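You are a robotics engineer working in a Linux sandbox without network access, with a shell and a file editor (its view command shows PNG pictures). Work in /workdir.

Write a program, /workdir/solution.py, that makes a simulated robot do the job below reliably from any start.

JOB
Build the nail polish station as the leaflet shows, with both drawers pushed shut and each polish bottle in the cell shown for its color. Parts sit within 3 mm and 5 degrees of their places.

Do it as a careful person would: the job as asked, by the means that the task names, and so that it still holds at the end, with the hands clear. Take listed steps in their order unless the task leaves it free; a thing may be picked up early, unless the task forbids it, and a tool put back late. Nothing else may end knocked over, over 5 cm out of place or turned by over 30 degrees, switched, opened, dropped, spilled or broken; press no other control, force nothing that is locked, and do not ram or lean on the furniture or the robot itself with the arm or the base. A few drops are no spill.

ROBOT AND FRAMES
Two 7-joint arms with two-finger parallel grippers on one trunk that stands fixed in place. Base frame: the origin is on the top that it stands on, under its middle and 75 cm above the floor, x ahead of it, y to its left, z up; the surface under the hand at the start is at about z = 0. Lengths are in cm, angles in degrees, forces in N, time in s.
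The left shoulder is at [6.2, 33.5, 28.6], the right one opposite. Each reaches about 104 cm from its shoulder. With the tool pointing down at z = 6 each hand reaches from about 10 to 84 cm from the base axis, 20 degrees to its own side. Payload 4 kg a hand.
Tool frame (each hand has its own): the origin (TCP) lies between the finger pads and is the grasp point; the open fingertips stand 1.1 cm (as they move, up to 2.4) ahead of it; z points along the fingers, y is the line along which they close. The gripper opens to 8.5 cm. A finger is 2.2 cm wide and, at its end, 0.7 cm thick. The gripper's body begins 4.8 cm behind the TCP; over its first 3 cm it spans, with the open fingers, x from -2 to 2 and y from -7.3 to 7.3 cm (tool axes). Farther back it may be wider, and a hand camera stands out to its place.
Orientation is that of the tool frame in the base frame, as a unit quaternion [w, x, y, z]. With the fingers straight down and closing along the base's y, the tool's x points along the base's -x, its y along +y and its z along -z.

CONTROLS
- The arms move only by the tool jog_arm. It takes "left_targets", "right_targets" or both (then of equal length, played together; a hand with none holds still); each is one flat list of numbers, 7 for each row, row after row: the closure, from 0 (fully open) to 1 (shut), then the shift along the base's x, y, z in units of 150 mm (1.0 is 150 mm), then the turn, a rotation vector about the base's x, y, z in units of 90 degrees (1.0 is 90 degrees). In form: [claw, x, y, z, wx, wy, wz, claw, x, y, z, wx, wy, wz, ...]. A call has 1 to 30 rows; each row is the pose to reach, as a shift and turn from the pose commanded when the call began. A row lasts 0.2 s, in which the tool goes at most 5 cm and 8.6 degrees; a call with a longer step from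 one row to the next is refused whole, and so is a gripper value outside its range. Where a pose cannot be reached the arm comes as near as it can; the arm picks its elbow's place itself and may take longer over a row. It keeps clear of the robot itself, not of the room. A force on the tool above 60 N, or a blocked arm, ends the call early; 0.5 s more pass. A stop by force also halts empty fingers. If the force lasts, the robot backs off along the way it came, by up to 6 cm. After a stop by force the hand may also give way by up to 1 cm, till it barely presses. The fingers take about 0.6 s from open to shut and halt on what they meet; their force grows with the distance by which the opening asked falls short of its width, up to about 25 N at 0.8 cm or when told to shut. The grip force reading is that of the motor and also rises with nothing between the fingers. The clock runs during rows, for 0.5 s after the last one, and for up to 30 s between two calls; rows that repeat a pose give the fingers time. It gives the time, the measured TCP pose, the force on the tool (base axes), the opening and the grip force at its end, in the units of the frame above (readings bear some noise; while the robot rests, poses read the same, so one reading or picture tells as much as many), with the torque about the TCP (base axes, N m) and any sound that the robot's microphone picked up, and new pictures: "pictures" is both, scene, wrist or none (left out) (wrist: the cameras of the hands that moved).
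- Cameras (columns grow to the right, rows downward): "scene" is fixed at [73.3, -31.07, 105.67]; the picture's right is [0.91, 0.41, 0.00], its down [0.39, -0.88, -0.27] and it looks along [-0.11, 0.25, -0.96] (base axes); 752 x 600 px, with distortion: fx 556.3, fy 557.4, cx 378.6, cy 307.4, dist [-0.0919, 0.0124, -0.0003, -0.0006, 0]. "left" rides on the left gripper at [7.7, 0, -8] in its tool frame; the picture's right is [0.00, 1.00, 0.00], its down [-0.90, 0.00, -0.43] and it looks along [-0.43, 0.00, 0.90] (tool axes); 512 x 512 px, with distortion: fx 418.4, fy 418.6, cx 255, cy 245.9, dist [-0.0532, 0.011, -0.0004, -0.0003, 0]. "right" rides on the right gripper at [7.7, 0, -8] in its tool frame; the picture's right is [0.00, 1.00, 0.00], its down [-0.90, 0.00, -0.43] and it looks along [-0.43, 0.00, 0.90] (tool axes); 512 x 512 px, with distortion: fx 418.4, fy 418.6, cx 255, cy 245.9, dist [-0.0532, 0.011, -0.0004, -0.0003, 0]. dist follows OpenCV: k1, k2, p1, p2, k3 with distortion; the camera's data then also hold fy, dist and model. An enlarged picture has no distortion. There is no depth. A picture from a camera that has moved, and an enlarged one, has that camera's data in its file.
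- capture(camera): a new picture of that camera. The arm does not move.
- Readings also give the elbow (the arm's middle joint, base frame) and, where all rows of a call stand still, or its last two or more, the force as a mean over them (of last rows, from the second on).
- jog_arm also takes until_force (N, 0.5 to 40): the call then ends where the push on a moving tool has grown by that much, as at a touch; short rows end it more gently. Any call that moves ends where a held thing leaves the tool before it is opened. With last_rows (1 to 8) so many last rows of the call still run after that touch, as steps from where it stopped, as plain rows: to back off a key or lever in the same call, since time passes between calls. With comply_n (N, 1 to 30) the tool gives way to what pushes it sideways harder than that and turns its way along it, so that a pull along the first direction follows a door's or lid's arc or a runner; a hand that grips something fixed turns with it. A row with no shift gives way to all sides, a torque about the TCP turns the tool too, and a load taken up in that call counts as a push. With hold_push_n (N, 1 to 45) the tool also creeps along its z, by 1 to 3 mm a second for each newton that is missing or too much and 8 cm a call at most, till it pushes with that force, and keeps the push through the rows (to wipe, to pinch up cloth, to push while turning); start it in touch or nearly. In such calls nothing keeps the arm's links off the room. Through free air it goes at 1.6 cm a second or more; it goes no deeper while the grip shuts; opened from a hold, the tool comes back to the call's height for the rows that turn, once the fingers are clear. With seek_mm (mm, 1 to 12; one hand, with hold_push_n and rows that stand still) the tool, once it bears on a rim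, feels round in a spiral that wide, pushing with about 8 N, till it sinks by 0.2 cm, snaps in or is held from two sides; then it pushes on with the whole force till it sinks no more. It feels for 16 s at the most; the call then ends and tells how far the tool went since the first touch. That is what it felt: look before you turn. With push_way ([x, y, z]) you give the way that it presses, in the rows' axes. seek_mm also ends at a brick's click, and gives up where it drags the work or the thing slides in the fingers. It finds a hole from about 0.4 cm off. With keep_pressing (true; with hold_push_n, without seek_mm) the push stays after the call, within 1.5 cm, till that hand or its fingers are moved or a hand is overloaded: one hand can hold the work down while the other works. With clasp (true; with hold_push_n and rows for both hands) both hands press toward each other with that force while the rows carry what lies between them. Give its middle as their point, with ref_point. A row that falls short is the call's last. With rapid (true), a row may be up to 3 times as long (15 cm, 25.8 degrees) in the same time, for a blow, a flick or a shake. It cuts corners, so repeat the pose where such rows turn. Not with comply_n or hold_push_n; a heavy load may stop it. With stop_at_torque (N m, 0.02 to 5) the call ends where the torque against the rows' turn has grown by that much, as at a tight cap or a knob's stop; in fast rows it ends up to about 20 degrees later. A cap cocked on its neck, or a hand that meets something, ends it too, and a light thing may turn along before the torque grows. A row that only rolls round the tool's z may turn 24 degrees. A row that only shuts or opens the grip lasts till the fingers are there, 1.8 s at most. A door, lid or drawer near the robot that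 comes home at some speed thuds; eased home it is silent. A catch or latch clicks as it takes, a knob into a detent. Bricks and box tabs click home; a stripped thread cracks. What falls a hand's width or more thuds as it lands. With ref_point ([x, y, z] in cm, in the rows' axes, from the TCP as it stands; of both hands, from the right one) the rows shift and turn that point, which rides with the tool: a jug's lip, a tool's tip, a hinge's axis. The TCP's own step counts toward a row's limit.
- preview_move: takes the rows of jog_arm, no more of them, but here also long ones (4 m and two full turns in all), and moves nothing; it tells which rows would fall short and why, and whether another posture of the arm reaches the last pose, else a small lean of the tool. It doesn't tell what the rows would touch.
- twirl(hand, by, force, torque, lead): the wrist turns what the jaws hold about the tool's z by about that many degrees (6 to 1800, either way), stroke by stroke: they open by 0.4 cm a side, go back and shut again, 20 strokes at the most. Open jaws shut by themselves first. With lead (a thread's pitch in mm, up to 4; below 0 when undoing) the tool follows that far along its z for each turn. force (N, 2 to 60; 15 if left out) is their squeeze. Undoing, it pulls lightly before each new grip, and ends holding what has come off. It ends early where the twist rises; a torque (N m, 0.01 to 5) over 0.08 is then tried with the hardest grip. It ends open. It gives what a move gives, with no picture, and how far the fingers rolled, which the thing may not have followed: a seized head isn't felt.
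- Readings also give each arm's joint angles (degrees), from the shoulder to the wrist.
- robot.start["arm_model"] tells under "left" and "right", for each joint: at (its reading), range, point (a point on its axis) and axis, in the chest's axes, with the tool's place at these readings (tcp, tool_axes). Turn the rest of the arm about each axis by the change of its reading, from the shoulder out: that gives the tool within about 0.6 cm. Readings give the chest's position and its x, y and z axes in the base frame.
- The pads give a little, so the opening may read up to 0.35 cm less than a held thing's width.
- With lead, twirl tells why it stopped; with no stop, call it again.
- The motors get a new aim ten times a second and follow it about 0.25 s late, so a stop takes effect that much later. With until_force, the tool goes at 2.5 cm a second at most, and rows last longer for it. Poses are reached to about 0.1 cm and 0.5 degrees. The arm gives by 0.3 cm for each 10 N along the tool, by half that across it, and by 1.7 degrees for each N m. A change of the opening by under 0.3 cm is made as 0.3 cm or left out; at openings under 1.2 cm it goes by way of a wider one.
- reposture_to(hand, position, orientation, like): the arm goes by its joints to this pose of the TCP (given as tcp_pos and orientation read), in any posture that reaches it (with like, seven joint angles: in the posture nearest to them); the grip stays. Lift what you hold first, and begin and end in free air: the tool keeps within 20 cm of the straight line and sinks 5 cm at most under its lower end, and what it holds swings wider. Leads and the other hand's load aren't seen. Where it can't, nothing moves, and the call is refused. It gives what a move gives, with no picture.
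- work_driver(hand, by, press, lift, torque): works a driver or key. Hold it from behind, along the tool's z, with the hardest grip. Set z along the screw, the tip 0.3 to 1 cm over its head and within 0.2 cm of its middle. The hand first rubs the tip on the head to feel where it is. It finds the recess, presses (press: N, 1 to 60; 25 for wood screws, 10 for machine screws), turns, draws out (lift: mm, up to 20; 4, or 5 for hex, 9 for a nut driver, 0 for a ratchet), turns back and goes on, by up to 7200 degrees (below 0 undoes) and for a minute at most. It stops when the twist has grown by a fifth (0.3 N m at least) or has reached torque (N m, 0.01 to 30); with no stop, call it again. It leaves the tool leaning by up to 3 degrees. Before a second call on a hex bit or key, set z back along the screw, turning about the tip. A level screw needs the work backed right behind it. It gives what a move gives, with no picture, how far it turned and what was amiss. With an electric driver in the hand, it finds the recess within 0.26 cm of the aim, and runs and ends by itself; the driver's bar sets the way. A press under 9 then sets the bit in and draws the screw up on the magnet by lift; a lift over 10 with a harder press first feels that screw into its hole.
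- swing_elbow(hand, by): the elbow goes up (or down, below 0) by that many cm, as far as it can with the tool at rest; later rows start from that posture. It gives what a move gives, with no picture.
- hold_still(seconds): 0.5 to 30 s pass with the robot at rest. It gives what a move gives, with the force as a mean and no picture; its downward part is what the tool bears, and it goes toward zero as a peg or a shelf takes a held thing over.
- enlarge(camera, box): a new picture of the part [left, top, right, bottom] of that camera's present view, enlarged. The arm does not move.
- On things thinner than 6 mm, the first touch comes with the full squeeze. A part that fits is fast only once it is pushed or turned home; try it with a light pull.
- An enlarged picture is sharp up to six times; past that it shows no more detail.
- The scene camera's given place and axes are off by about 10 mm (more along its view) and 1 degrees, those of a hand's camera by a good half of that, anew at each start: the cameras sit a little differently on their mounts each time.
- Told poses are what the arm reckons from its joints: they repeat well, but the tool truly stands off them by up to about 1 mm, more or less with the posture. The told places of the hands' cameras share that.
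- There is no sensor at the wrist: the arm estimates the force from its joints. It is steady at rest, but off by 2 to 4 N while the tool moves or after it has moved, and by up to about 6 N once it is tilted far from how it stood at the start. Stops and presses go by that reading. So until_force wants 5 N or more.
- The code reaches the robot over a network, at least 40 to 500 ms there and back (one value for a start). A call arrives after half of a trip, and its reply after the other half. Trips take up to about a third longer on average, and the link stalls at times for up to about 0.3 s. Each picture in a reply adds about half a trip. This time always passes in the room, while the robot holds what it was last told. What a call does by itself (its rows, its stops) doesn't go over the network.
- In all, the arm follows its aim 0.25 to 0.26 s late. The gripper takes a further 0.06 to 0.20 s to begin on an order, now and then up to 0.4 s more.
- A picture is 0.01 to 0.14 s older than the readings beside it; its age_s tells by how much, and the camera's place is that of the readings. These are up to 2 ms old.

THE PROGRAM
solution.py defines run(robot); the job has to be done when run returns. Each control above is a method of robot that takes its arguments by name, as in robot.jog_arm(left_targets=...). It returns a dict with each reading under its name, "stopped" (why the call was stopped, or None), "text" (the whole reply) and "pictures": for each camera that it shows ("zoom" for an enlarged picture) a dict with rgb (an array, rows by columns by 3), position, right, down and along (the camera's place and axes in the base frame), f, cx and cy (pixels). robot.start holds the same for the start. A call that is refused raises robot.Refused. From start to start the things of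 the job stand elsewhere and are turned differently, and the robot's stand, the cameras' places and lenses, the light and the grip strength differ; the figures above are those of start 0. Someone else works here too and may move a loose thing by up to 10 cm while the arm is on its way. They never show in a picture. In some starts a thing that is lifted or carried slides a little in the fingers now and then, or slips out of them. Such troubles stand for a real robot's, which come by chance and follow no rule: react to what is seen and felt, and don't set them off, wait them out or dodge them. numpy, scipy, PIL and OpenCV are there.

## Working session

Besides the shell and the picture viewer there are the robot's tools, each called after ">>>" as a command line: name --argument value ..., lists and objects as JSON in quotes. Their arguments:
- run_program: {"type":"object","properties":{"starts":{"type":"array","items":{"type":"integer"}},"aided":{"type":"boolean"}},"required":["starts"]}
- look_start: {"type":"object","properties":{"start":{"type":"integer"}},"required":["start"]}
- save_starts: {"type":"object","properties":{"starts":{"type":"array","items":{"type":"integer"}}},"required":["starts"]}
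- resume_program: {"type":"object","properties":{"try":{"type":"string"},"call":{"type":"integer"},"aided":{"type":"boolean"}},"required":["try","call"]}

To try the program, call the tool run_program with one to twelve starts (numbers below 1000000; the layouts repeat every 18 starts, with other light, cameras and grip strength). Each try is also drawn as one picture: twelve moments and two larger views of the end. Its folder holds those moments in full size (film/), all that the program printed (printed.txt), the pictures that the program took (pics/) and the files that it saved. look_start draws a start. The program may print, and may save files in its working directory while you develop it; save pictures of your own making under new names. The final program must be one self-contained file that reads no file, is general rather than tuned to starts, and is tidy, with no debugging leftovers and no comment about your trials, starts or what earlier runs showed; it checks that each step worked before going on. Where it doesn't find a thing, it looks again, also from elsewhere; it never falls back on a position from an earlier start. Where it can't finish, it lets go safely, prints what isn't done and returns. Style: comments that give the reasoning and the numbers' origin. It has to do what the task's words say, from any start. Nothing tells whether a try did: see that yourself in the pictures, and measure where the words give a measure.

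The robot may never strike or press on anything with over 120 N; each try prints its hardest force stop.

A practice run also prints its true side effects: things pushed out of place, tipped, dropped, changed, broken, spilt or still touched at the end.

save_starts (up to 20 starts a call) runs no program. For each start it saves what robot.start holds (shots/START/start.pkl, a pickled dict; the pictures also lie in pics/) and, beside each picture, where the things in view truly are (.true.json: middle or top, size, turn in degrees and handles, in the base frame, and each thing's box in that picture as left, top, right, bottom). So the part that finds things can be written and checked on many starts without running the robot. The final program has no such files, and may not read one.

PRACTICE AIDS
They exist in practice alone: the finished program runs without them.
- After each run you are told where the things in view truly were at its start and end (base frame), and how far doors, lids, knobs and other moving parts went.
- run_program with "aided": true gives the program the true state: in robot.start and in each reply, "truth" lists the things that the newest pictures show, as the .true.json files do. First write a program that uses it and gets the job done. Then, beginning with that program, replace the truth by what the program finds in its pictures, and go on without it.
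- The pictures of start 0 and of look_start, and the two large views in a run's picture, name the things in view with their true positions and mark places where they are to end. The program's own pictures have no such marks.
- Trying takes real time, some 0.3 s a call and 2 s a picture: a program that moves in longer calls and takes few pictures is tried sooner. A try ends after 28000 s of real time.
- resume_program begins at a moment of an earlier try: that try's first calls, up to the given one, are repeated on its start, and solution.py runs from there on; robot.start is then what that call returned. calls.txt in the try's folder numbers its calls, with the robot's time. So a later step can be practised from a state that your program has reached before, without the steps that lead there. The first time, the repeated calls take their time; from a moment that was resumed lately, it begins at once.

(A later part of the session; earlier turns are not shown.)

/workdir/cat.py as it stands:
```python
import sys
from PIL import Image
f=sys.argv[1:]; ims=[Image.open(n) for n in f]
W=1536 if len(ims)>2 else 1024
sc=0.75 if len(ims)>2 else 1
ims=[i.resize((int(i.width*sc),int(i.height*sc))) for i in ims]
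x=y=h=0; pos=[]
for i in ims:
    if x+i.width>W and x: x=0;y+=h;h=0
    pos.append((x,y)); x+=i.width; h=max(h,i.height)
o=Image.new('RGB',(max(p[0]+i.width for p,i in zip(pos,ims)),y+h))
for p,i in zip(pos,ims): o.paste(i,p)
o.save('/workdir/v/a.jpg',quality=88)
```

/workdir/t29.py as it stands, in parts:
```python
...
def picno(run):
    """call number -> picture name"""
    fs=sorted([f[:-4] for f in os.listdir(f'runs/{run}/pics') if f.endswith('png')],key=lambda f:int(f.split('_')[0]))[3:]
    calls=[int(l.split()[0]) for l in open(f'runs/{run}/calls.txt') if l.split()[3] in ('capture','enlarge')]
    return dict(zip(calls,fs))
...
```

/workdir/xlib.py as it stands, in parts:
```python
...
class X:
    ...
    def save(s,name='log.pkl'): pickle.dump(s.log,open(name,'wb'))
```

```bash
cd /workdir; sed -n '170,215p;236,243p;256,400p' runs/035_start39/trace.txt | cut -c1-190 | grep -v "confirm tray"| head -130
```

```text
170 c157 t368 confirm base [0.88 0.96] [131 471]
171 c157 t368 home long panel 0.04 0.14 [0 0.03 0.08 0.11 -0.41 -0.05]
172 c161 t375 reconcile base 0.89 0.89 [0 0 0 0.05 -0.05 0]
173 c161 t375 verify long panel 0.08 -0.09 [-0.04 0.06 -0.06 0.58 0.15 -0.06]
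174 c161 t375 confirm base [0.84 0.94] [445 510]
175 c161 t375 confirm long panel [0.98 0.97] [191 174]
176 c161 t375 CK  the long panel
177 c161 t375 plan tray right [-0 4.42 4.01 0 180 0] 0.39
178 c167 t392 settle tray 0.98 504
179 c167 t392 approach tray 0.14 0.37
180 c169 t395 settle tray 0.98 322
181 c169 t395 approach tray 0.13 0.47
182 c171 t400 grip tray 2.86 2.85
183 c177 t415 reconcile base 0.84 0.82 [0 0.01 -0 -0.03 0.01 -0]
184 c177 t415 measure tray [0.02 0.01 -0.02 0.17 0.42 0.15] [0.12 0.02 -0.04 -0.2 0.1 -0.33]
186 c177 t415 confirm base [0 0.84] [0 236]
187 c178 t419 CK  over tray
188 c187 t443 reconcile base 0.84 0.88 [0.02 -0.02 -0.01 0.18 -0.01 0.06]
189 c187 t443 measure tray [-0.01 -0 0 0.17 0.2 0.46] [0.1 0.06 -0.08 -0.01 0.05 -0.25]
191 c187 t443 confirm base [0 0.8 1] [0 157 158]
192 c189 t450 lower tray 0.0 -0.08 [0.2 2.1 -0.2] None
193 c191 t450 reconcile base 0.67 0.67 [0.01 -0.01 0.01 -0 0.02 0.01]
194 c191 t450 measure tray [0.01 0.02 0.02 0.19 0.23 0.08] [-0.02 -0.05 0.03 -0.09 0.01 -0.3]
196 c191 t450 confirm base [0 0.67] [0 157]
197 c191 t450 home tray 0.51 -0.12 [-0.07 0.49 -0.13 0.15 0.03 0.1]
198 c201 t476 reconcile base 0.85 0.82 [-0.01 -0.01 0.04 0.17 0.01 0.14]
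199 c201 t476 measure tray [-0.01 0 -0.01 0.04 0.16 0.39] [0.16 0.08 -0.02 -0.07 0.09 -0.37]
201 c201 t476 confirm base [0 0.73 0.97] [0 131 191]
202 c203 t483 lower tray 0.0 -0.07 [0.7 1 -0.1] None
203 c205 t483 reconcile base 0.73 0.74 [-0.01 0.01 -0.01 0.01 -0.03 -0.04]
204 c205 t483 measure tray [-0 0.02 0.01 0.17 0.2 0.12] [-0.02 -0.03 0.03 -0.06 0.03 -0.25]
206 c205 t483 confirm base [0 0.71] [0 136]
207 c205 t483 home tray 0.14 -0.1 [-0.04 0.11 0.01 0.04 -0.03 0.15]
208 c209 t489 reconcile base 0.68 0.69 [0.01 -0.01 0.02 -0 0.02 0.01]
209 c209 t489 verify tray 0.43 0.32 [0.01 0.4 0.34 -0.18 -0.11 -0.11]
210 c209 t489 confirm base [0 0.68] [0 164]
212 c210 t489 trouble  the tray is not where it should show in the pictures
213 c210 t489 CK  trouble
214 c216 t507 settle base 0.6 193
215 c216 t507 plan tray left [0 4.42 4.01 -180 0 0] 0.11
237 c250 t570 confirm base [0 0.62] [0 174]
238 c250 t570 home tray 0.11 -0.05 [0.01 0.05 -0.04 0.02 0.01 0.31]
239 c254 t578 reconcile base 0.64 0.64 [0 0 -0 0.01 0 0]
240 c254 t578 verify tray 0.11 -0.1 [-0.02 0.01 -0.03 0.01 0.08 0.48]
241 c254 t578 confirm base [0 0.63] [0 172]
242 c255 t578 trouble  the base is not where it should show in the pictures
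243 c255 t578 CK  trouble
256 c287 t650 reconcile base 0.88 0.9 [-0.01 -0 0.01 0.07 -0.02 0.02]
257 c287 t650 measure tray [-0.06 0 0.02 -0.45 -0.04 0.52] [0.16 0.06 -0.03 -0.09 0.03 -0.38]
259 c287 t650 confirm base [0 0.84 0.91] [0 159 161]
260 c289 t656 lower tray 0.0 0.36 [-0.9 2.7 -2.3] stopped in row 6 (right hand): the force on the tool changed
261 c291 t656 reconcile base 0.81 0.79 [-0 0 -0.01 0.01 -0.03 -0.04]
262 c291 t656 measure tray [-0.04 0.01 0.03 -0.33 -0.03 0.25] [0 -0.04 0.02 -0.08 0.05 -0.2]
264 c291 t656 confirm base [0 0.8] [0 153]
265 c291 t656 home tray 0.32 0.3 [-0.03 0.24 0.41 0.06 0.14 0.41]
266 c301 t682 reconcile base 0.83 0.83 [-0 -0.01 0 0.06 -0.01 0.02]
267 c301 t682 measure tray [-0.05 0.01 -0.01 -0.59 -0.02 0.4] [0.14 0.07 -0 -0.11 0.07 -0.39]
269 c301 t682 confirm base [0 0.63 0.62] [0 171 165]
270 c303 t689 lower tray 0.0 0.33 [-0.1 1.3 -2.8] stopped in row 6 (right hand): the force on the tool changed
271 c305 t689 reconcile base 0.69 0.7 [-0.01 0 -0.01 0 -0.03 -0.01]
272 c305 t689 measure tray [-0.05 0.01 0.05 -0.3 0.05 0.22] [0.01 -0.05 0.02 -0.07 0.07 -0.19]
274 c305 t689 confirm base [0 0.69] [0 163]
275 c305 t689 home tray 0.64 0.27 [0.06 0.39 0.39 0.34 0.16 -1.3]
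276 c306 t694 lower tray 0 0.31 [-0.4 1.3 3.1] None
277 c308 t694 reconcile base 0.75 0.78 [-0.02 0.03 -0.04 0.01 -0.04 -0.02]
278 c308 t694 measure tray [-0.05 0.01 0.04 -0.23 -0.02 0.18] [0 -0.02 0.02 -0.01 0.05 -0.07]
280 c308 t694 confirm base [0 0.77] [0 146]
281 c308 t694 home tray 0.22 0.29 [-0 0.15 0.42 0.17 0.11 -0.38]
282 c318 t720 reconcile base 0.81 0.87 [-0 -0 -0 0.06 0.02 0.03]
283 c318 t720 measure tray [-0.07 0.01 -0.01 -0.61 -0.15 0.41] [0.06 0.03 -0.01 -0.09 0.05 -0.18]
285 c319 t720 trouble  the tray is not where it should show in the pictures
286 c319 t720 CK  trouble
287 c326 t739 settle base 0.96 804
288 c332 t752 reconcile base 0.92 0.9 [0 -0 -0 0.02 0.03 0.02]
289 c332 t752 measure tray [-0.07 0.02 0.73 -0.63 0.24 0.26] [0.1 0.05 -0.03 -0.2 0.12 -0.42]
291 c332 t752 confirm base [0 0.92] [0 230]
292 c333 t756 CK  over tray
293 c342 t779 reconcile base 0.79 0.82 [-0 -0.01 0.01 0.06 -0.01 0.03]
294 c342 t779 measure tray [-0.08 0.02 1.24 -0.55 0.09 0.32] [0.09 0.04 -0.07 -0.06 0.01 -0.4]
296 c342 t779 confirm base [0 0.73 1] [0 144 151]
297 c344 t785 lower tray 0.0 -0.03 [1 0.3 0.6] None
298 c346 t785 reconcile base 0.74 0.72 [-0.01 0.01 -0.02 0 -0.03 -0.01]
299 c346 t785 measure tray [-0.07 0.02 1.28 -0.43 0.15 0.14] [-0 -0.03 0.03 -0.06 0.05 -0.17]
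301 c346 t785 confirm base [0 0.74] [0 157]
302 c346 t785 home tray 0.48 -0.09 [-0.02 0.46 0.02 -0.06 0.13 0.14]
303 c350 t792 reconcile base 0.77 0.77 [-0 0 -0 0 0 0]
304 c350 t792 verify tray 0.42 0.32 [0.01 0.4 0.32 -0.19 -0.08 0.09]
305 c350 t792 confirm base [0 0.67] [0 159]
307 c351 t792 trouble  the tray is not where it should show in the pictures
308 c351 t792 CK  trouble
309 c357 t810 settle base 0.6 193
310 c357 t810 plan tray right [0 4.42 4.01 -180 0 0] 0.24
311 c362 t822 settle tray 0.98 515
312 c362 t822 approach tray 0.68 0.22
313 c364 t825 settle tray 0.98 303
314 c364 t825 approach tray 0.65 0.37
315 c366 t830 grip tray 2.86 2.85
316 c372 t840 reconcile base 0.9 0.89 [0 0 -0 0 0.02 0.01]
317 c372 t840 measure tray [-0.01 0 -0.07 0.41 0.03 0.27] [0.1 0.01 -0.05 -0.21 0.1 -0.37]
319 c372 t840 confirm base [0 0.89] [0 241]
320 c373 t844 CK  over tray
321 c382 t868 reconcile base 0.83 0.89 [-0 -0.01 -0 0.09 0 0.02]
322 c382 t868 measure tray [0.02 -0.01 -0.09 0.34 0.33 0.54] [0.08 0.08 -0.01 0.03 0.09 -0.11]
324 c382 t868 confirm base [0 0.83 0.99] [0 163 161]
325 c384 t875 lower tray 0.0 -0.03 [0.1 2.5 1.1] None
326 c386 t875 reconcile base 0.83 0.83 [-0.01 0 -0 -0 -0.03 -0.03]
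327 c386 t875 measure tray [-0.01 0 -0.06 0.38 0.1 0.2] [0.01 -0.01 0.01 -0.11 0.03 -0.12]
329 c386 t875 confirm base [0 0.83] [0 128]
330 c386 t875 home tray 0.15 -0.08 [-0.02 0.04 0.02 0.13 0.33 0.51]
331 c390 t882 reconcile base 0.76 0.76 [-0 0 -0 0 -0.02 -0.01]
332 c390 t882 verify tray 0.35 0.23 [0.06 0.3 0.35 -0.21 0.16 0.16]
333 c390 t882 confirm base [0 0.7] [0 153]
335 c391 t882 trouble  the tray is not where it should show in the pictures
336 c391 t882 CK  trouble
337 c397 t903 settle base 0.59 195
338 c399 t903 settle base 0.21 713
339 c400 t903 settle base 0.07 111
340 c401 t903 settle base 0.27 796
341 c402 t903 settle base 0.18 777
342 c403 t903 settle base 0.1 496
343 c406 t915 settle base 0.57 231
344 c407 t915 settle base 0.65 333
345 c407 t915 plan tray left [-0 4.42 4.01 0 180 0] 0.74
346 c411 t933 settle tray 0.98 523
347 c411 t933 approach tray 0.8 0.56
348 c412 t936 plan tray left [-0 4.42 4.01 0 180 0] 0.46
349 c416 t938 settle tray 0.98 494
350 c416 t938 approach tray 0.02 0.06
351 c418 t942 settle tray 0.97 317
352 c418 t942 approach tray 0.09 0.82
```

```bash
cd /workdir; ls runs/035_start39/tr | sed -n '60,130p' | tr '\n' ' '; python cat.py runs/035_start39/tr/189_*.jpg runs/035_start39/tr/194_*.jpg runs/035_start39/tr/209_*.jpg
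```

```text
285_trouble.jpg 287_settle.jpg 289_measure.jpg 294_measure.jpg 299_measure.jpg 304_verify.jpg 307_trouble.jpg 309_settle.jpg 311_settle.jpg 313_settle.jpg 317_measure.jpg 322_measure.jpg 327_measure.jpg 332_verify.jpg 335_trouble.jpg 337_settle.jpg 338_settle.jpg 339_settle.jpg 340_settle.jpg 341_settle.jpg 342_settle.jpg 343_settle.jpg 344_settle.jpg 346_settle.jpg 349_settle.jpg 351_settle.jpg 355_measure.jpg 360_measure.jpg 365_measure.jpg 370_measure.jpg 372_trouble.jpg 374_settle.jpg 376_measure.jpg 381_measure.jpg 384_trouble.jpg 386_settle.jpg 388_measure.jpg 393_measure.jpg 398_measure.jpg 403_verify.jpg 406_trouble.jpg 408_settle.jpg 410_settle.jpg 412_settle.jpg 416_trouble.jpg 418_settle.jpg 419_settle.jpg 420_settle.jpg 421_settle.jpg 422_settle.jpg 423_settle.jpg 424_settle.jpg 425_settle.jpg 426_settle.jpg 427_settle.jpg 428_settle.jpg 429_settle.jpg 430_settle.jpg 431_settle.jpg 432_settle.jpg 433_settle.jpg 434_settle.jpg 435_settle.jpg 436_settle.jpg 437_settle.jpg 438_settle.jpg 439_settle.jpg 440_settle.jpg 441_settle.jpg 442_settle.jpg 443_settle.jpg 
```

View /workdir/v/a.jpg

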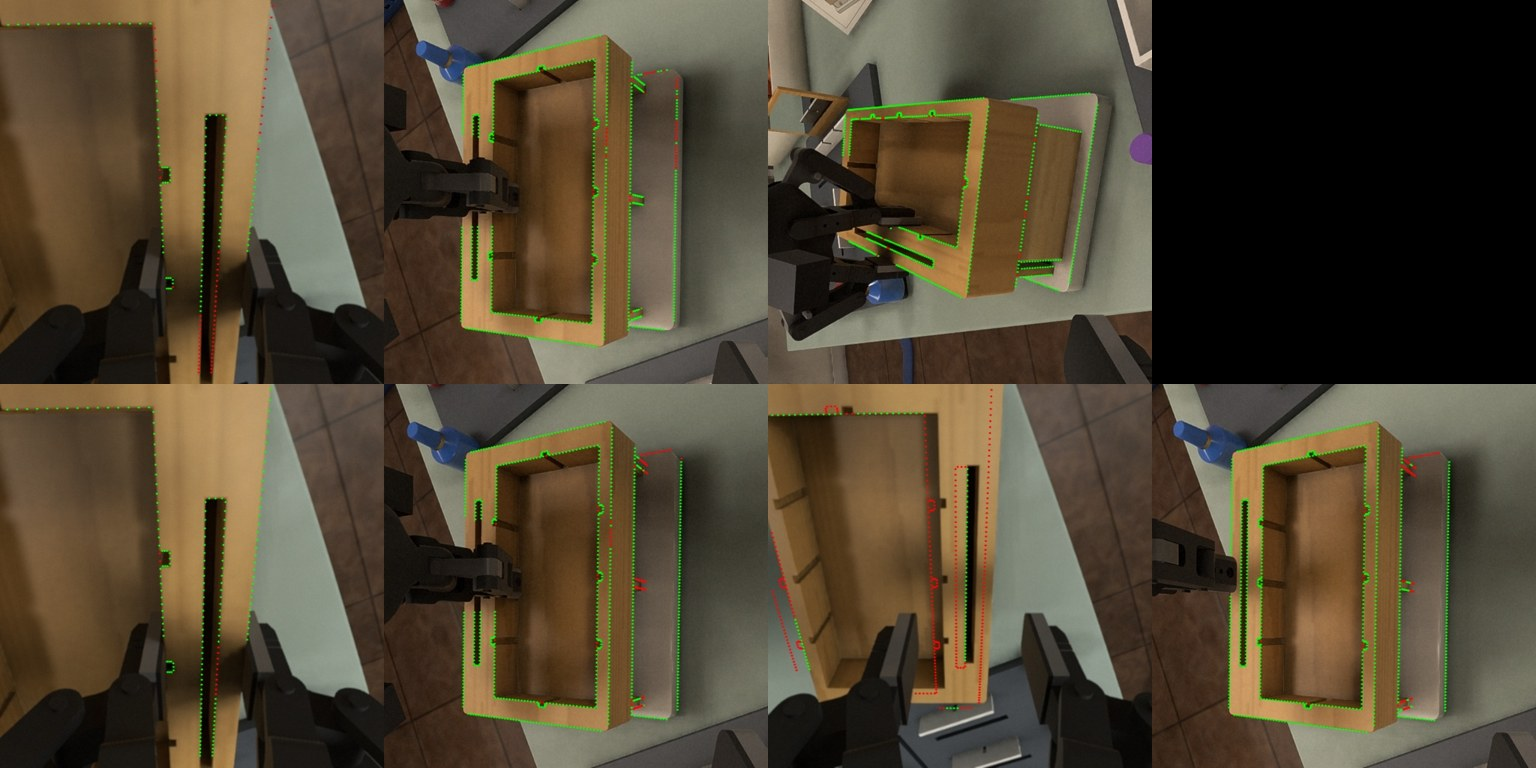

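```bash
cd /workdir; cat src/c_vision.py
```

```text
# --------------------------------------------------------------------------
# Pictures, and fitting the shapes' edges to them.
# --------------------------------------------------------------------------

class Estimate:
    """A pose that a fit may change: its value, and the belief (mean, spread) it starts from."""

    def __init__(self, pose, spread):
        self.believe(pose, spread)

    def believe(self, pose, spread):
        """spread: standard deviations along and about the pose's own axes."""
        self.pose = pose.copy()
        self.prior = pose.copy()
        self.spread = np.array(spread, float)


class Thing(Estimate):
    """Something on the table. Once it sits in a holder, the two move as one."""

    def __init__(self, name, shape, pose, spread=(1, 1, 0.1, 0.3, 0.3, 3)):
        self.name, self.shape = name, shape
        self.holder, self.riders = None, []
        self.last = pose        # where it was when it got lost
        super().__init__(pose, spread)

    @property
    def pose(self):
        return self.holder.pose @ self.seat if self.holder else self.seat

    @pose.setter
    def pose(self, pose):
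        if self.holder:
            self.holder.pose = pose @ inverse(self.seat)
        else:
            self.seat = pose

    def sit_in(self, holder, seat=None):
        """Join a holder, or with None leave it; at the seat given, else without moving."""
        if seat is None:
            seat = inverse(holder.pose) @ self.pose if holder else self.pose
        if self.holder:
            self.holder.riders.remove(self)
        if holder:
            holder.riders.append(self)
        self.holder, self.seat = holder, seat

    def lose(self):
        self.sit_in(None)
        self.last, self.pose = self.pose, NOWHERE

    @property
    def lost(self):
        return np.array_equal(self.pose, NOWHERE)

    @property
    def middle(self):
        return apply(self.pose, self.shape.middle)

    @property
    def radius(self):
        return np.linalg.norm(self.shape.size) / 2

    @property
    def corners(self):
        return apply(self.pose, list(itertools.product(*zip(self.shape.boxes[:, 0].min(axis=0),
                                                            self.shape.boxes[:, 1].max(axis=0)))))


class View:
    """One picture with its camera. The true camera is the told one times its mount error."""

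    def __init__(self, picture, mount, cast=1.0):
        self.rgb = picture['rgb']
        self.smooth = cv2.GaussianBlur(self.rgb.astype(np.float32), (0, 0), 0.7)
        axes = np.stack([picture['right'], picture['down'], picture['along']], axis=1)
        self.told = make_pose(picture['position'], axes)
        self.mount, self.cast = mount, cast
        self.focal = np.array([picture['f'], picture.get('fy', picture['f'])])
        self.centre = np.array([picture['cx'], picture['cy']])
        self.dist = picture.get('dist', np.zeros(5))
        self.size = np.array(self.rgb.shape[1::-1])
        self.blockers = []      # (pose, boxes) of what may stand in the way, such as fingers

    @property
    def pose(self):
        return self.told @ self.mount.pose

    def pixels(self, local):
        """Pixels of points given in the camera's frame (OpenCV's lens model)."""
        flat = local[..., :2] / np.maximum(local[..., 2:], 1e-3)
        flat = np.clip(flat, -1.5, 1.5)     # far outside the picture the model folds back
        x, y = flat[..., 0], flat[..., 1]
        k1, k2, p1, p2, _ = self.dist
        r2 = x * x + y * y
        radial = 1 + k1 * r2 + k2 * r2 * r2
        bent = np.stack([x * radial + 2 * p1 * x * y + p2 * (r2 + 2 * x * x),
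                         y * radial + p1 * (r2 + 2 * y * y) + 2 * p2 * x * y], axis=-1)
        return bent * self.focal + self.centre

    def project(self, points):
        return self.pixels(apply(inverse(self.pose), points))

    def on_plane(self, pixel, height):
        """The point at that height which shows at the pixel."""
        ray = np.r_[(pixel - self.centre) / self.focal, 1.0]
        for _ in range(5):      # undoes the lens's distortion
            ray[:2] += (pixel - self.pixels(ray)) / self.focal
        ray = self.pose[:3, :3] @ ray
        return self.pose[:3, 3] + ray * (height - self.pose[2, 3]) / min(ray[2], -0.05)

    def inside(self, pixels, margin=0.0):
        return np.all((pixels >= margin) & (pixels <= self.size - 1 - margin), axis=-1)

    def colours(self, pixels):
        """The picture's colours at an array of pixels, interpolated."""
        flat = pixels.reshape(-1, 2).astype(np.float32)
        if not len(flat):
            return np.zeros(pixels.shape[:-1] + (3,), np.float32)
        rows = np.resize(flat, (len(flat) // 1024 + 1, 1024, 2))    # remap limits a map's sides
        found = cv2.remap(self.smooth, rows, None, cv2.INTER_LINEAR, borderMode=cv2.BORDER_REPLICATE)
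        return found.reshape(-1, 3)[:len(flat)].reshape(pixels.shape[:-1] + (3,))


def hidden(points, eye, pose, boxes, grow=0.0):
    """Which points have one of the boxes, placed by pose, between them and the eye."""
    if not len(boxes) or not len(points):
        return np.zeros(len(points), bool)
    back = inverse(pose)
    start = apply(back, points)[:, None]
    end = apply(back, eye)
    if (np.any(np.maximum(start.max(axis=(0, 1)), end) < boxes[:, 0].min(axis=0) - grow)
            or np.any(np.minimum(start.min(axis=(0, 1)), end) > boxes[:, 1].max(axis=0) + grow)):
        return np.zeros(len(points), bool)      # all lines of sight pass on one side
    way = end - start
    way[np.abs(way) < 1e-9] = 1e-9
    a, b = (boxes[:, 0] - grow - start) / way, (boxes[:, 1] + grow - start) / way
    enter, leave = np.minimum(a, b).max(axis=2), np.maximum(a, b).min(axis=2)
    return np.any((leave > np.maximum(enter, 0)) & (enter < 1), axis=1)


def seen_edges(view, thing, others):
    """The visible edge points of the thing and its riders: own frame, pixels, normals there, polarity."""
    to_camera = inverse(view.pose) @ thing.pose
    own, normals, polarity = thing.shape.outline(view, to_camera)
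    pixels = view.pixels(apply(to_camera, own))
    keep = view.inside(pixels, 4)
    points, eye = apply(thing.pose, own), view.pose[:3, 3]
    screens = [(other.pose, other.shape.boxes) for other in others if other is not thing] + view.blockers
    for pose, boxes in screens:
        # Grown by 1 mm: an edge right beside something else's is easily confused with it.
        keep[keep] = ~hidden(points[keep], eye, pose, boxes, 0.1)
    found = [(own[keep], pixels[keep], normals[keep], polarity[keep])]
    for rider in thing.riders:
        own, *rest = seen_edges(view, rider, others)
        found.append((apply(rider.seat, own), *rest))
    return [np.concatenate(column) for column in zip(*found)]


def find_edges(view, pixels, normals, polarity, reach):
    """Offset along each normal to the best edge within reach pixels, and that edge's contrast."""
    steps = np.arange(-np.ceil(reach) - 2, np.ceil(reach) + 2.1, 0.5)
    across = np.stack([-normals[:, 1], normals[:, 0]], axis=1)
    line = pixels[:, None] + normals[:, None] * steps[:, None]
    profile = sum(view.colours(line + k * across[:, None]) for k in (-1.5, 0, 1.5)) / 3
    slope = profile[:, 2:] - profile[:, :-2]
    contrast = np.linalg.norm(slope, axis=2) / np.sqrt(3)
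    # Where the model knows which side is darker, edges of the other sense are all but ruled out.
    contrast *= 1 - 0.85 * np.maximum(np.sign(slope.mean(axis=2)) * polarity[:, None], 0)
    left, mid, right = contrast[:, :-2], contrast[:, 1:-1], contrast[:, 2:]
    steps = steps[2:-2]
    # The root keeps a strong edge farther off from outbidding a clear one nearby.
    merit = np.sqrt(mid) * np.exp(-0.5 * (steps / (0.6 * reach)) ** 2) * ((mid >= left) & (mid > right))
    best = merit.argmax(axis=1)
    rows = np.arange(len(best))
    a, b, c = left[rows, best], mid[rows, best], right[rows, best]
    fine = np.clip(0.5 * (a - c) / np.minimum(a - 2 * b + c, -1e-6), -1, 1)
    return steps[best] + 0.5 * fine, np.where(merit[rows, best] > 0, b, 0.0)


MIN_CONTRAST = 2.5      # grey levels per pixel; the cameras' grain stays under it once smoothed


def fit(pairs, free, others=(), reaches=(0.4, 0.25, 0.15, 0.08, 0.06)):
    """Move the free estimates (things, mounts) till the edges of the (view, thing) pairs match.

    Each round looks for edges within the next of the reaches (cm at the thing), then solves a
    robust least-squares problem that includes the estimates' priors.
    """
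    column = {id(item): 6 * i for i, item in enumerate(free)}
    per_degree = np.r_[np.ones(3), np.full(3, np.pi / 180)]
    for reach in reaches:
        matches = []
        for view, thing in pairs:
            own, pixels, normals, polarity = seen_edges(view, thing, others)
            if len(own) < 3:
                continue
            depth = np.median(apply(inverse(view.pose) @ thing.pose, own)[:, 2])
            span = np.clip(reach * view.focal[0] / depth, 2.0, 40.0)
            offsets, contrast = find_edges(view, pixels, normals, polarity, span)
            trust = np.clip((contrast - MIN_CONTRAST) / (2 * MIN_CONTRAST), 0, 1)
            # Errors along one edge are alike, so points count for less than their number.
            noise = np.hypot(1.0, 0.04 * view.focal[0] / depth)
            matches.append((view, thing, own, normals, pixels + normals * offsets[:, None],
                            trust / noise ** 2, max(0.3 * span, 0.6)))
        for _ in range(4):
            hessian, gradient = np.zeros((6 * len(free),) * 2), np.zeros(6 * len(free))
            for item in free:
                i = column[id(item)]
                hessian[i:i + 6, i:i + 6] = np.diag(item.spread ** -2)
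                gradient[i:i + 6] = to_vector(inverse(item.pose) @ item.prior) / item.spread ** 2
            for view, thing, own, normals, targets, weight, scale in matches:
                to_camera = inverse(view.pose) @ thing.pose
                local = apply(to_camera, own)
                miss = np.sum((targets - view.pixels(local)) * normals, axis=1)
                # How the miss changes as a point moves in the camera's frame.
                pull = normals * view.focal / local[:, 2:]
                pull = np.c_[pull, -np.sum(pull * local[:, :2], axis=1) / local[:, 2]]
                jacobian = np.zeros((len(own), 6 * len(free)))
                if id(thing) in column:
                    turned = pull @ to_camera[:3, :3]
                    i = column[id(thing)]
                    jacobian[:, i:i + 6] = np.c_[turned, np.cross(own, turned)] * per_degree
                if id(view.mount) in column:
                    i = column[id(view.mount)]
                    jacobian[:, i:i + 6] = -np.c_[pull, np.cross(local, pull)] * per_degree
                weighted = jacobian.T * (weight / (1 + (miss / scale) ** 2) ** 2)
                hessian += weighted @ jacobian
                gradient += weighted @ miss
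            change = np.linalg.solve(hessian, gradient)
            for item in free:
                i = column[id(item)]
                item.pose = item.pose @ from_vector(change[i:i + 6])
    covariance = np.linalg.inv(hessian)
    for item in free:
        i = column[id(item)]
        item.doubt = np.sqrt(np.diag(covariance)[i:i + 6])


def moves(**ranges):
    """All combinations of small moves, given as x=(limit, step) and so on; rx, ry, rz are turns."""
    lines = [np.arange(-round(ranges[key][0] / ranges[key][1]), round(ranges[key][0] / ranges[key][1]) + 1)
             * ranges[key][1] if key in ranges else [0.0] for key in ('x', 'y', 'z', 'rx', 'ry', 'rz')]
    grid = np.array(list(itertools.product(*lines)))
    poses = np.tile(np.eye(4), (len(grid), 1, 1))
    poses[:, :3, 3] = grid[:, :3]
    poses[:, :3, :3] = Rotation.from_rotvec(grid[:, 3:], degrees=True).as_matrix()
    return poses


def search(views, thing, tries, blur, others=()):
    """Put the thing at the best of its pose times each of the tries; blur is their spacing in cm.

    A fit only finds edges near where it starts, and thin parts have a wrong edge close by.
    """
    total = np.zeros(len(tries))
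    for view in views:
        own, _, normals, polarity = seen_edges(view, thing, others)
        if len(own) < 3:
            continue
        some = slice(None, None, len(own) // 120 + 1)
        to_camera = inverse(view.pose) @ thing.pose
        span = normals[some] * max(1.0, 0.7 * blur * view.focal[0] / np.median(apply(to_camera, own)[:, 2]))
        for first in range(0, len(tries), 1000):    # in batches, to spare memory
            batch = to_camera @ tries[first:first + 1000]
            pixels = view.pixels(own[some] @ batch[:, :3, :3].transpose(0, 2, 1) + batch[:, None, :3, 3])
            step = view.colours(pixels + span) - view.colours(pixels - span)
            contrast = np.linalg.norm(step, axis=2) / np.sqrt(3)
            wrong_way = np.maximum(np.sign(step.mean(axis=2)) * polarity[some], 0)
            total[first:first + 1000] += np.sum(contrast / (contrast + 12) * (1 - 1.3 * wrong_way) * view.inside(pixels), axis=1)
    # Of tries that do equally well, the smallest wins.
    size = np.linalg.norm(tries[:, :3, 3], axis=1) + 5 * np.linalg.norm(tries[:, :3, :3] - np.eye(3), axis=(1, 2))
    thing.pose = thing.pose @ tries[np.argmax(total - 0.03 * np.abs(total).max() * size / (size.max() + 1e-9))]


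def support(view, thing, others=(), within=0.06):
    """The share of the thing's visible edge points that lie on an edge, and their number."""
    own, pixels, normals, polarity = seen_edges(view, thing, others)
    if len(own) < 3:
        return 0.0, 0
    depth = np.median(apply(inverse(view.pose) @ thing.pose, own)[:, 2])
    span = max(within * view.focal[0] / depth, 1.0)
    offsets, contrast = find_edges(view, pixels, normals, polarity, 2 * span)
    return float(np.mean((np.abs(offsets) < span) & (contrast > MIN_CONTRAST))), len(own)


def track(views, thing, searches, others, beside=()):
    """Fit a thing that may have moved: from where it was, then from the best of each (tries, blur).

    The first view is the measure of the others, whose cameras may shift a little to agree with it.
    The things beside it have been fitted already, and are kept in step with those cameras.
    """
    pairs = list(itertools.product(views, (thing, *beside)))
    free = [thing, *beside] + [view.mount for view in views[1:]]
    starts, best = [item.pose for item in free], (-np.inf, 0.0, None)
    for rank, wider in enumerate([None, *searches]):
        if rank > 1 and best[1] > 0.8:      # a right fit has 85 % or more, a wrong one under 70
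            break
        for item, pose in zip(free, starts):
            item.pose = pose
        if wider:
            search(views, thing, *wider, others)
        thing.believe(thing.pose, thing.spread)
        fit(pairs, free, others, (0.3, 0.2, 0.12, 0.08, 0.06))
        shares, counts = np.array([support(view, thing, others, 0.08) for view in views]).T
        score = counts @ (shares - 0.4 - 0.02 * rank)
        if score > best[0]:
            best = score, shares @ counts / max(counts.sum(), 1), [item.pose for item in free]
    for item, pose in zip(free, best[2]):
        item.pose = pose
    thing.believe(thing.pose, thing.spread)
    return best[1]


def reconcile(views, thing, searches, others):
    """Fit a thing in each view by itself, and move the other views' cameras to agree with the first."""
    start, found = thing.pose, []
    for view in views:
        thing.pose = start
        track([view], thing, searches, others)
        found.append(thing.pose)
    thing.pose = found[0]
    for view, pose in zip(views[1:], found[1:]):
        view.mount.believe(inverse(view.told) @ found[0] @ inverse(pose) @ view.pose, view.mount.spread)
```

```bash
cd /workdir; cat src/f_look.py; cat dv.py; cat t29.py | head -30; grep -n "^BASE" -B32 -A3 src/b_shapes.py
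```

```text
# --------------------------------------------------------------------------
# Aiming the cameras.
# --------------------------------------------------------------------------

def camera_on(point, azimuth, elevation, distance, roll=0):
    """The tool pose whose camera looks down at point, heading along azimuth."""
    camera = (turn('z', azimuth) @ turn('y', elevation - 90) @ turn('z', roll)
              @ turn('y', 25.46) @ DOWN @ CAMERA)
    # The point is to show a little above the picture's middle, clear of the fingers.
    camera[:3, 3] = point - distance * camera[:3, :3] @ unit((0, -0.1, 1))
    return camera @ inverse(CAMERA)


def frame_on(view, points):
    """The square of a view's pixels that holds the points, for an enlarged picture."""
    pixels = np.clip(view.project(points), 0, view.size)
    low, high = pixels.min(axis=0), pixels.max(axis=0)
    side = np.clip(1.15 * (high - low).max() + 16, view.size.min() / 5, view.size.min())
    corner = np.clip((low + high - side) / 2, 0, view.size - side)
    return [*corner, *(corner + side)]


class Looker(Room):
    """A room with cameras: the scene camera (hand None), and one on each hand."""

    def __init__(self, robot):
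        super().__init__(robot)
        self.scene_mount = Estimate(np.eye(4), (1, 1, 2, 1, 1, 1))
        self.scene_cast = np.ones(3)
        mounts = {'scene': self.scene_mount, **{hand.name: hand.mount for hand in self.hands}}
        self.lenses = {name: View(robot.start['pictures'][name], mount) for name, mount in mounts.items()}

    def picture(self, hand=None, box=None):
        """A picture that knows where the robot itself is in the way."""
        if hand:
            view = hand.picture(box)
        else:
            mount = Estimate(self.scene_mount.pose, (0.3, 0.3, 0.3, 0.15, 0.15, 0.3))
            view = self.link.picture('scene', mount, self.scene_cast, box)
        for arm in self.hands:
            view.blockers.append((arm.tool, finger_boxes(round(arm.gap, 1))))
            if arm is not hand:
                links = arm.chain.spheres(arm.joints)[0]
                view.blockers += [(arm.tool, HAND_BOXES),
                                  (np.eye(4), np.stack([links - LINK_RADIUS, links + LINK_RADIUS], axis=1))]
        return view

    def close_up(self, hand, points):
        """A picture of the points, enlarged where that gains anything."""
        lens = self.lenses[hand.name if hand else 'scene']
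        if hand:
            lens.told = hand.tool @ CAMERA
        box = frame_on(lens, points)
        return self.picture(hand, box if box[2] - box[0] < 0.8 * lens.size.min() else None)

    def viewpoints(self, hand, points, elevations, distances, busy=(), merit=None, ignore=()):
        """Tool poses from which the hand's camera sees the points, the best first.

        busy are postures that the other arm will take meanwhile; the last of them blocks the view.
        merit rates a camera's place beyond what it sees of the points.
        """
        centre = (points.min(axis=0) + points.max(axis=0)) / 2
        poses = [camera_on(centre, azimuth, elevation, distance, roll) for azimuth in range(0, 360, 20)
                 for elevation in elevations for distance in distances for roll in (0, 90, 180, 270)]
        ray = apply(inverse(hand.tool @ CAMERA), centre)
        if ray[2] < max(distances) + 5 and np.all(np.abs(ray[:2] / ray[2] + (0, 0.1)) < 0.2):
            poses.append(hand.tool)     # it may do to stay
        joints, spare = hand.chain.solve(poses)
        screens = [(thing.pose, thing.shape.boxes) for thing in self.standing(*ignore)
                   if np.linalg.norm(thing.middle - centre) < thing.radius + max(distances)]
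        screens += [(body.tools[-1], np.r_[finger_boxes(body.gap), HAND_BOXES]) for body in busy[-1:]]
        scores, seen = np.full(len(poses), -np.inf), {}
        for i in np.flatnonzero(spare > SPARE):
            eye = (poses[i] @ CAMERA)[:3, 3]
            place = tuple(np.round(eye / 4))
            if place not in seen:
                seen[place] = 1 - np.any([hidden(points, eye, *screen) for screen in screens], axis=0).mean()
            way = np.abs(joints[i] - hand.joints).max()
            scores[i] = (seen[place] + (merit(eye) if merit else 0) + min(spare[i], 20) / 200
                         - way / 1000 + 0.1 * (way < 3))
        for i in np.argsort(-scores)[:np.isfinite(scores).sum()]:
            body = self.body(hand, joints[i], poses[i]) if hand.held else Body(hand, joints[i], poses[i], FULL_GAP)
            if (all(body.from_body(other) > ARMS_APART for other in busy)
                    and body.from_things(self.standing(), 1.5) > 3):
                yield poses[i]

    def go_and_see(self, hand, viewpoints):
        """Take the hand to the first of the viewpoints that it has a way to. False if there is none."""
        for pose in itertools.islice(viewpoints, 6):
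            if apart(hand.tool, pose)[0] > 0.5:
                if not self.route(hand, pose):
                    continue
                self.travel(hand, pose)
            if hand.closure and not hand.held:      # open fingers hide less
                hand.set_gap(FULL_GAP)
            return True
        return False


# offline: sources + devtail in one namespace
import glob, sys
for _f in sorted(glob.glob('/workdir/src/[a-z]_*.py'))+['/workdir/devtail.py']: exec(compile(open(_f).read(),_f,'exec'))
def TRACE(*a,**k): pass
import json
from PIL import Image
def pic(run,name,mount=None,cast=1.0):
    d=json.load(open(f'runs/{run}/pics/{name}.json')); d['rgb']=np.array(Image.open(f'runs/{run}/pics/{name}.png'))[...,:3]
    return View(d,mount or Estimate(np.eye(4),(1,1,2,1,1,1)),cast)
exec(open('t20.py').read().split("if __name__")[0])
def picno(run):
    """call number -> picture name"""
    fs=sorted([f[:-4] for f in os.listdir(f'runs/{run}/pics') if f.endswith('png')],key=lambda f:int(f.split('_')[0]))[3:]
    calls=[int(l.split()[0]) for l in open(f'runs/{run}/calls.txt') if l.split()[3] in ('capture','enlarge')]
    return dict(zip(calls,fs))
if __name__=='__main__':
  for run in sorted(d for d in os.listdir('runs') if d[:3] in ('032','034')):
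    T=[l.split() for l in open(f'runs/{run}/trace.txt') if len(l.split())>4 and l[0].isdigit()]
    ck=[l for l in T if l[3:]==['CK','the','tray']]
    if not ck: continue
    job,_=undump(f'runs/{run}/ck_{ck[0][1][1:]}.pkl'); P=picno(run); out=[]
    for l in T:
        if l[3] in ('home','verify') and l[4]=='tray':
            name=P[int(l[1][1:])-1]; h=job.hands['right' in name]
            v=pic(run,name,h.mount); v.blockers.append((v.told@inverse(CAMERA),finger_boxes(2.9 if l[3]=='home' else 4.5)))
            t=Thing('t',TRAY,job.tray.pose,(.5,.5,.5,.5,.5,1)); sh=track([v],t,NUDGES,[])
            out.append('%s %.2f(%s) tz%.2f'%(l[3][0],t.pose[2,3]-5.8,l[6],(v.told@inverse(CAMERA))[2,3]) if '33' in run else '%s %.2f(%s)'%(l[3][0],t.pose[2,3]-5.8,l[6]))
    print(run,*out)
44-    def uprights(self, xs, ys, zs):
45-        for (i, x), (j, y) in itertools.product(enumerate(xs), enumerate(ys)):
46-            self.edge((x, y, zs[0]), (x, y, zs[1]), (2 * i - 1, 2 * j - 1, 0))
47-
48-    def groove(self, mouth, inward):
49-        """The outline of a divider's groove, 0.5 wide and 0.3 deep, in the top of a wall."""
50-        mouth, inward = np.array(mouth), np.array(inward)
51-        across = 0.25 * np.cross(UP, inward)
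52-        self.edge(mouth + 0.3 * inward - across, mouth + 0.3 * inward + across, -inward, 1)
53-        for side in (-across, across):
54-            self.edge(mouth + side, mouth + side + 0.3 * inward, -unit(side), 1)
55-
56-    def outline(self, view, to_camera):
57-        """The points that the shape itself doesn't hide, their normals in the picture, polarity."""
58-        eye = inverse(to_camera)[:3, 3]
59-        keep = ~hidden(self.points, eye, np.eye(4), self.screens, -0.01)
60-        points = self.points[keep]
61-
62-        def image_of(vectors):
63-            return (view.pixels(apply(to_camera, points + 0.01 * vectors[keep]))
64-                    - view.pixels(apply(to_camera, points)))
65-
66-        tangent = unit(image_of(self.along))
67-        normals = np.stack([-tangent[:, 1], tangent[:, 0]], axis=1)
68-        normals *= np.where(np.sum(normals * image_of(self.outward), axis=1) < 0, -1, 1)[:, None]
69-        return points, normals, self.polarity[keep]
70-
71-
72-def around(middle, width):
73-    return middle - width / 2, middle + width / 2
74-
75-
76:BASE_TOP = 1.8
77-SHORT_SLOTS = [(x, 0.15) for x in (-8.8, 0.0, 8.8)]
78-LONG_SLOT_Y = 5.56
79-
--
189-
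190-    def __init__(self):
191-        super().__init__([[around(0, 3.4), around(0, 2.0), (0, 3.5)], [around(0, 2.0), around(0, 3.4), (0, 3.5)],
192-                          [around(0, 2.8), around(0, 2.8), (0, 3.5)], [around(0, 1.5), around(0, 1.5), (0, 7.2)]])
193-        angles = np.radians(np.arange(0, 360, 10))
194-        self.pieces = [np.array([(r * np.cos(a), r * np.sin(a), z) for r, z in profile for a in angles])
195-                       for profile in self.PROFILES]
196-
197-    def hulls(self, view, to_camera):
198-        """For each piece, the corners of its outline in the bottle's frame and in the picture."""
199-        found = []
200-        for piece in self.pieces:
201-            pixels = view.pixels(apply(to_camera, piece)).astype(np.float32)
202-            order = cv2.convexHull(pixels, returnPoints=False).ravel()
203-            found.append((piece[order], pixels[order]))
204-        return found
205-
206-    def outline(self, view, to_camera):
207-        hulls = self.hulls(view, to_camera)
208-        points, normals = [], []
209-        for (corners, pixels), (_, other) in zip(hulls, hulls[::-1]):
210-            for i in range(len(corners)):
211-                count = int(np.linalg.norm(corners[i] - corners[i - 1]) / self.spacing) + 1
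212-                dx, dy = unit(pixels[i] - pixels[i - 1])
213-                for share in (np.arange(count) + 0.5) / count:
214-                    pixel = pixels[i - 1] + share * (pixels[i] - pixels[i - 1])
215-                    if cv2.pointPolygonTest(other, (float(pixel[0]), float(pixel[1])), False) < 0:
216-                        points.append(corners[i - 1] + share * (corners[i] - corners[i - 1]))
217-                        normals.append((dy, -dx))
218-        return np.reshape(points, (-1, 3)), np.reshape(normals, (-1, 2)), np.zeros(len(points))
219-
220-
221:BASE, TRAY, DRAWER, BOTTLE = base_shape(), tray_shape(), drawer_shape(), BottleShape()
222-
223-
```

```bash
cd /workdir; sed -n 1,44p src/b_shapes.py; sed -n 79,165p src/b_shapes.py; python - <<'E'
exec(open('t29.py').read().split("if __name__=='__main__':\n  for run")[0])
P=picno('035_start39')
print({c:P[c] for c in P if 175<c<212})
E
```

```text
# --------------------------------------------------------------------------
# The kit's shapes, measured in close pictures. A part's x runs along its length,
# y to its back and z up, from the middle of its underside.
# --------------------------------------------------------------------------

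class Shape:
    """Solid boxes (to hide things and to keep clear of) and the straight edges that show."""

    def __init__(self, boxes, spacing=0.25):
        self.boxes = np.array(boxes, float).reshape(-1, 3, 2).transpose(0, 2, 1)   # low, high corner
        self.screens = self.boxes
        self.spacing = spacing
        self.points, self.along, self.outward = (np.zeros((0, 3)) for _ in range(3))
        self.polarity = np.zeros(0)
        self.names = []  # DEV

    @property
    def size(self):
        return np.ptp(self.boxes.reshape(-1, 3), axis=0)

    @property
    def middle(self):
        return self.boxes[:, 0].min(axis=0) + self.size / 2

    def edge(self, start, end, outward, polarity=0, trim=0.08):
        """polarity 1: the picture is darker on the edge's outward side; 0.5: mostly so; 0: either way."""
        start, end = np.array(start, float), np.array(end, float)
        length = np.linalg.norm(end - start)
        count = max(3, int(length / self.spacing))
        share = np.linspace(trim, length - trim, count)[:, None] / length
        self.points = np.r_[self.points, start + share * (end - start)]
        self.along = np.r_[self.along, np.tile(unit(end - start), (count, 1))]
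        self.outward = np.r_[self.outward, np.tile(outward, (count, 1))]
        self.polarity = np.r_[self.polarity, np.full(count, polarity)]
        self.names += [(tuple(start.round(3).tolist()), tuple(end.round(3).tolist()))] * count  # DEV

    def rim(self, xs, ys, z, hole=False, polarity=0, trim=0.1):
        """A level rectangle: the outline of a face, or of a hole in one."""
        for side in (0, 1):
            sign = (2 * side - 1) * (-1 if hole else 1)
            self.edge((xs[0], ys[side], z), (xs[1], ys[side], z), (0, sign, 0), polarity, trim)
            self.edge((xs[side], ys[0], z), (xs[side], ys[1], z), (sign, 0, 0), polarity, trim)

    def uprights(self, xs, ys, zs):


def base_shape():
    shape = Shape([[around(0, 20), around(0, 13.7), (0, BASE_TOP)]])
    shape.rim(around(0, 20), around(0, 13.7), BASE_TOP, polarity=0.5, trim=0.8)   # round corners
    for x, y in SHORT_SLOTS:
        shape.rim(around(x, 0.7), around(y, 9.0), BASE_TOP, hole=True, polarity=1)
    shape.rim(around(0, 17.1), around(LONG_SLOT_Y, 0.7), BASE_TOP, hole=True, polarity=1)
    return shape


TRAY_TOP = 4.0
WELL_FLOOR = 1.0
WELL_X, WELL_Y = (-8.3, 8.3), (-5.0, 3.0)
GROOVES_X = (-4.25, 0.0, 4.25)
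GROOVE_Y = -1.0
MIRROR_SLOT_Y = 4.6


def tray_shape():
    xs, ys, zs = around(0, 19.4), around(0, 11.7), (0, TRAY_TOP)
    shape = Shape([[xs, ys, (0, WELL_FLOOR)], [xs, (ys[0], WELL_Y[0]), zs], [xs, (WELL_Y[1], ys[1]), zs],
                   [(xs[0], WELL_X[0]), ys, zs], [(WELL_X[1], xs[1]), ys, zs]])
    shape.rim(xs, ys, TRAY_TOP, trim=0.5)
    shape.rim(xs, ys, 0.0, trim=0.5)
    shape.rim(WELL_X, WELL_Y, TRAY_TOP, hole=True, polarity=1)
    shape.rim(around(0, 12.1), around(MIRROR_SLOT_Y, 0.55), TRAY_TOP, hole=True, polarity=1)
    for side in (0, 1):
        shape.groove((WELL_X[side], GROOVE_Y, TRAY_TOP), (2 * side - 1, 0, 0))
        for x in GROOVES_X:
            shape.groove((x, WELL_Y[side], TRAY_TOP), (0, 2 * side - 1, 0))
    return shape


def drawer_shape():
    xs, ys, zs, wall = around(0, 8.0), around(0, 10.0), (0, 3.8), 0.4
    inner_x, inner_y = around(0, 8.0 - 2 * wall), around(0, 10.0 - 2 * wall)
    shape = Shape([[xs, ys, (0, wall)], [xs, (ys[0], inner_y[0]), zs], [xs, (inner_y[1], ys[1]), zs],
                   [(xs[0], inner_x[0]), ys, zs], [(inner_x[1], xs[1]), ys, zs],
                   [around(0, 1.4), (-6.4, -5.0), around(1.9, 1.4)]])
    shape.rim(xs, ys, zs[1], polarity=1, trim=0.2)
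    shape.rim(inner_x, inner_y, zs[1], hole=True, polarity=1)
    shape.rim(xs, ys, 0.12, trim=0.2)       # rounded off, so the shadow begins a little way up
    ring = np.array([(np.cos(angle), 0, np.sin(angle)) for angle in np.radians(np.arange(0, 361, 45))])
    for a, b in zip(ring, ring[1:]):
        shape.edge((0, -6.35, 1.9) + 0.76 * a, (0, -6.35, 1.9) + 0.76 * b, unit(a + b))
    shape.screens = shape.boxes[:-1]        # the knob's box would hide the knob's own rim
    return shape


def plate_shape(length, thickness, height, notches=(), notched_top=True):
    """A flat part on edge. Notches are 0.45 wide and go half way through its height."""
    xs, ys = around(0, length), around(0, thickness)
    shape = Shape([[xs, ys, (0, height)]])
    notched, whole = (height, 0.0) if notched_top else (0.0, height)
    shape.rim(xs, ys, whole)
    shape.uprights(xs, ys, (0, height))
    ends = [xs[0], *itertools.chain(*(around(x, 0.45) for x in notches)), xs[1]]
    for piece in zip(ends[::2], ends[1::2]):
        shape.rim(piece, ys, notched)
    for x in notches:
        shape.uprights(around(x, 0.45), ys, sorted((height / 2, notched)))
    return shape


SHORT_PANEL = plate_shape(8.9, 0.6, 5.4)
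LONG_PANEL = plate_shape(17.0, 0.6, 5.4)
LONG_DIVIDER = plate_shape(17.1, 0.4, 3.0, GROOVES_X)
SHORT_DIVIDER = plate_shape(8.5, 0.4, 3.0, (0.0,), notched_top=False)
MIRROR = plate_shape(12.0, 0.5, 11.0)
PLATES = (SHORT_PANEL, LONG_PANEL, LONG_DIVIDER, SHORT_DIVIDER, MIRROR)


def slab_shape(length, width, height):
    shape = Shape([[around(0, length), around(0, width), (0, height)]], spacing=0.5)
    shape.rim(around(0, length), around(0, width), height, polarity=-1, trim=0.8)
    return shape


RACK = slab_shape(25.0, 31.0, 1.2)
MAT = slab_shape(25.0, 33.0, 0.8)

# The rack holds each flat part in a slot of its own: name, shape, pose in the rack.
RACKED = ([('short panel', SHORT_PANEL, shift(x, -2.8, 0.4) @ turn('z', 90)) for x in (6, -2, -10)]
          + [('long panel', LONG_PANEL, shift(0, 5.5, 0.4)), ('long divider', LONG_DIVIDER, shift(0, 9.5, 0.4))]
          + [('short divider', SHORT_DIVIDER, shift(x, -2.8, 0.4) @ turn('z', 90)) for x in (10, 2, -6)]
          + [('mirror', MIRROR, shift(0, 13.5, 0.4))])
{176: '205_right', 177: '206_zoom', 180: '209_zoom', 183: '212_zoom', 186: '216_right', 187: '217_zoom', 190: '220_right', 191: '221_zoom', 194: '224_zoom', 197: '228_zoom', 200: '231_right', 201: '232_zoom', 204: '235_right', 205: '236_zoom', 208: '239_right', 209: '240_zoom', 210: '241_scene'}
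```

```bash
cd /workdir; python - <<'E'
from PIL import Image
import numpy as np
a=[np.array(Image.open(f'runs/035_start39/pics/{n}.png'))[...,:3] for n in ('217_zoom','221_zoom','240_zoom')]
im=np.concatenate([x[:, 250:] for x in a],axis=1)
im=np.clip(im.astype(float)*1.6,0,255).astype(np.uint8)
Image.fromarray(im).resize((im.shape[1]*2,im.shape[0]*2),Image.LANCZOS).save('v/a.jpg',quality=92)
E
```

```text
(no output)
```

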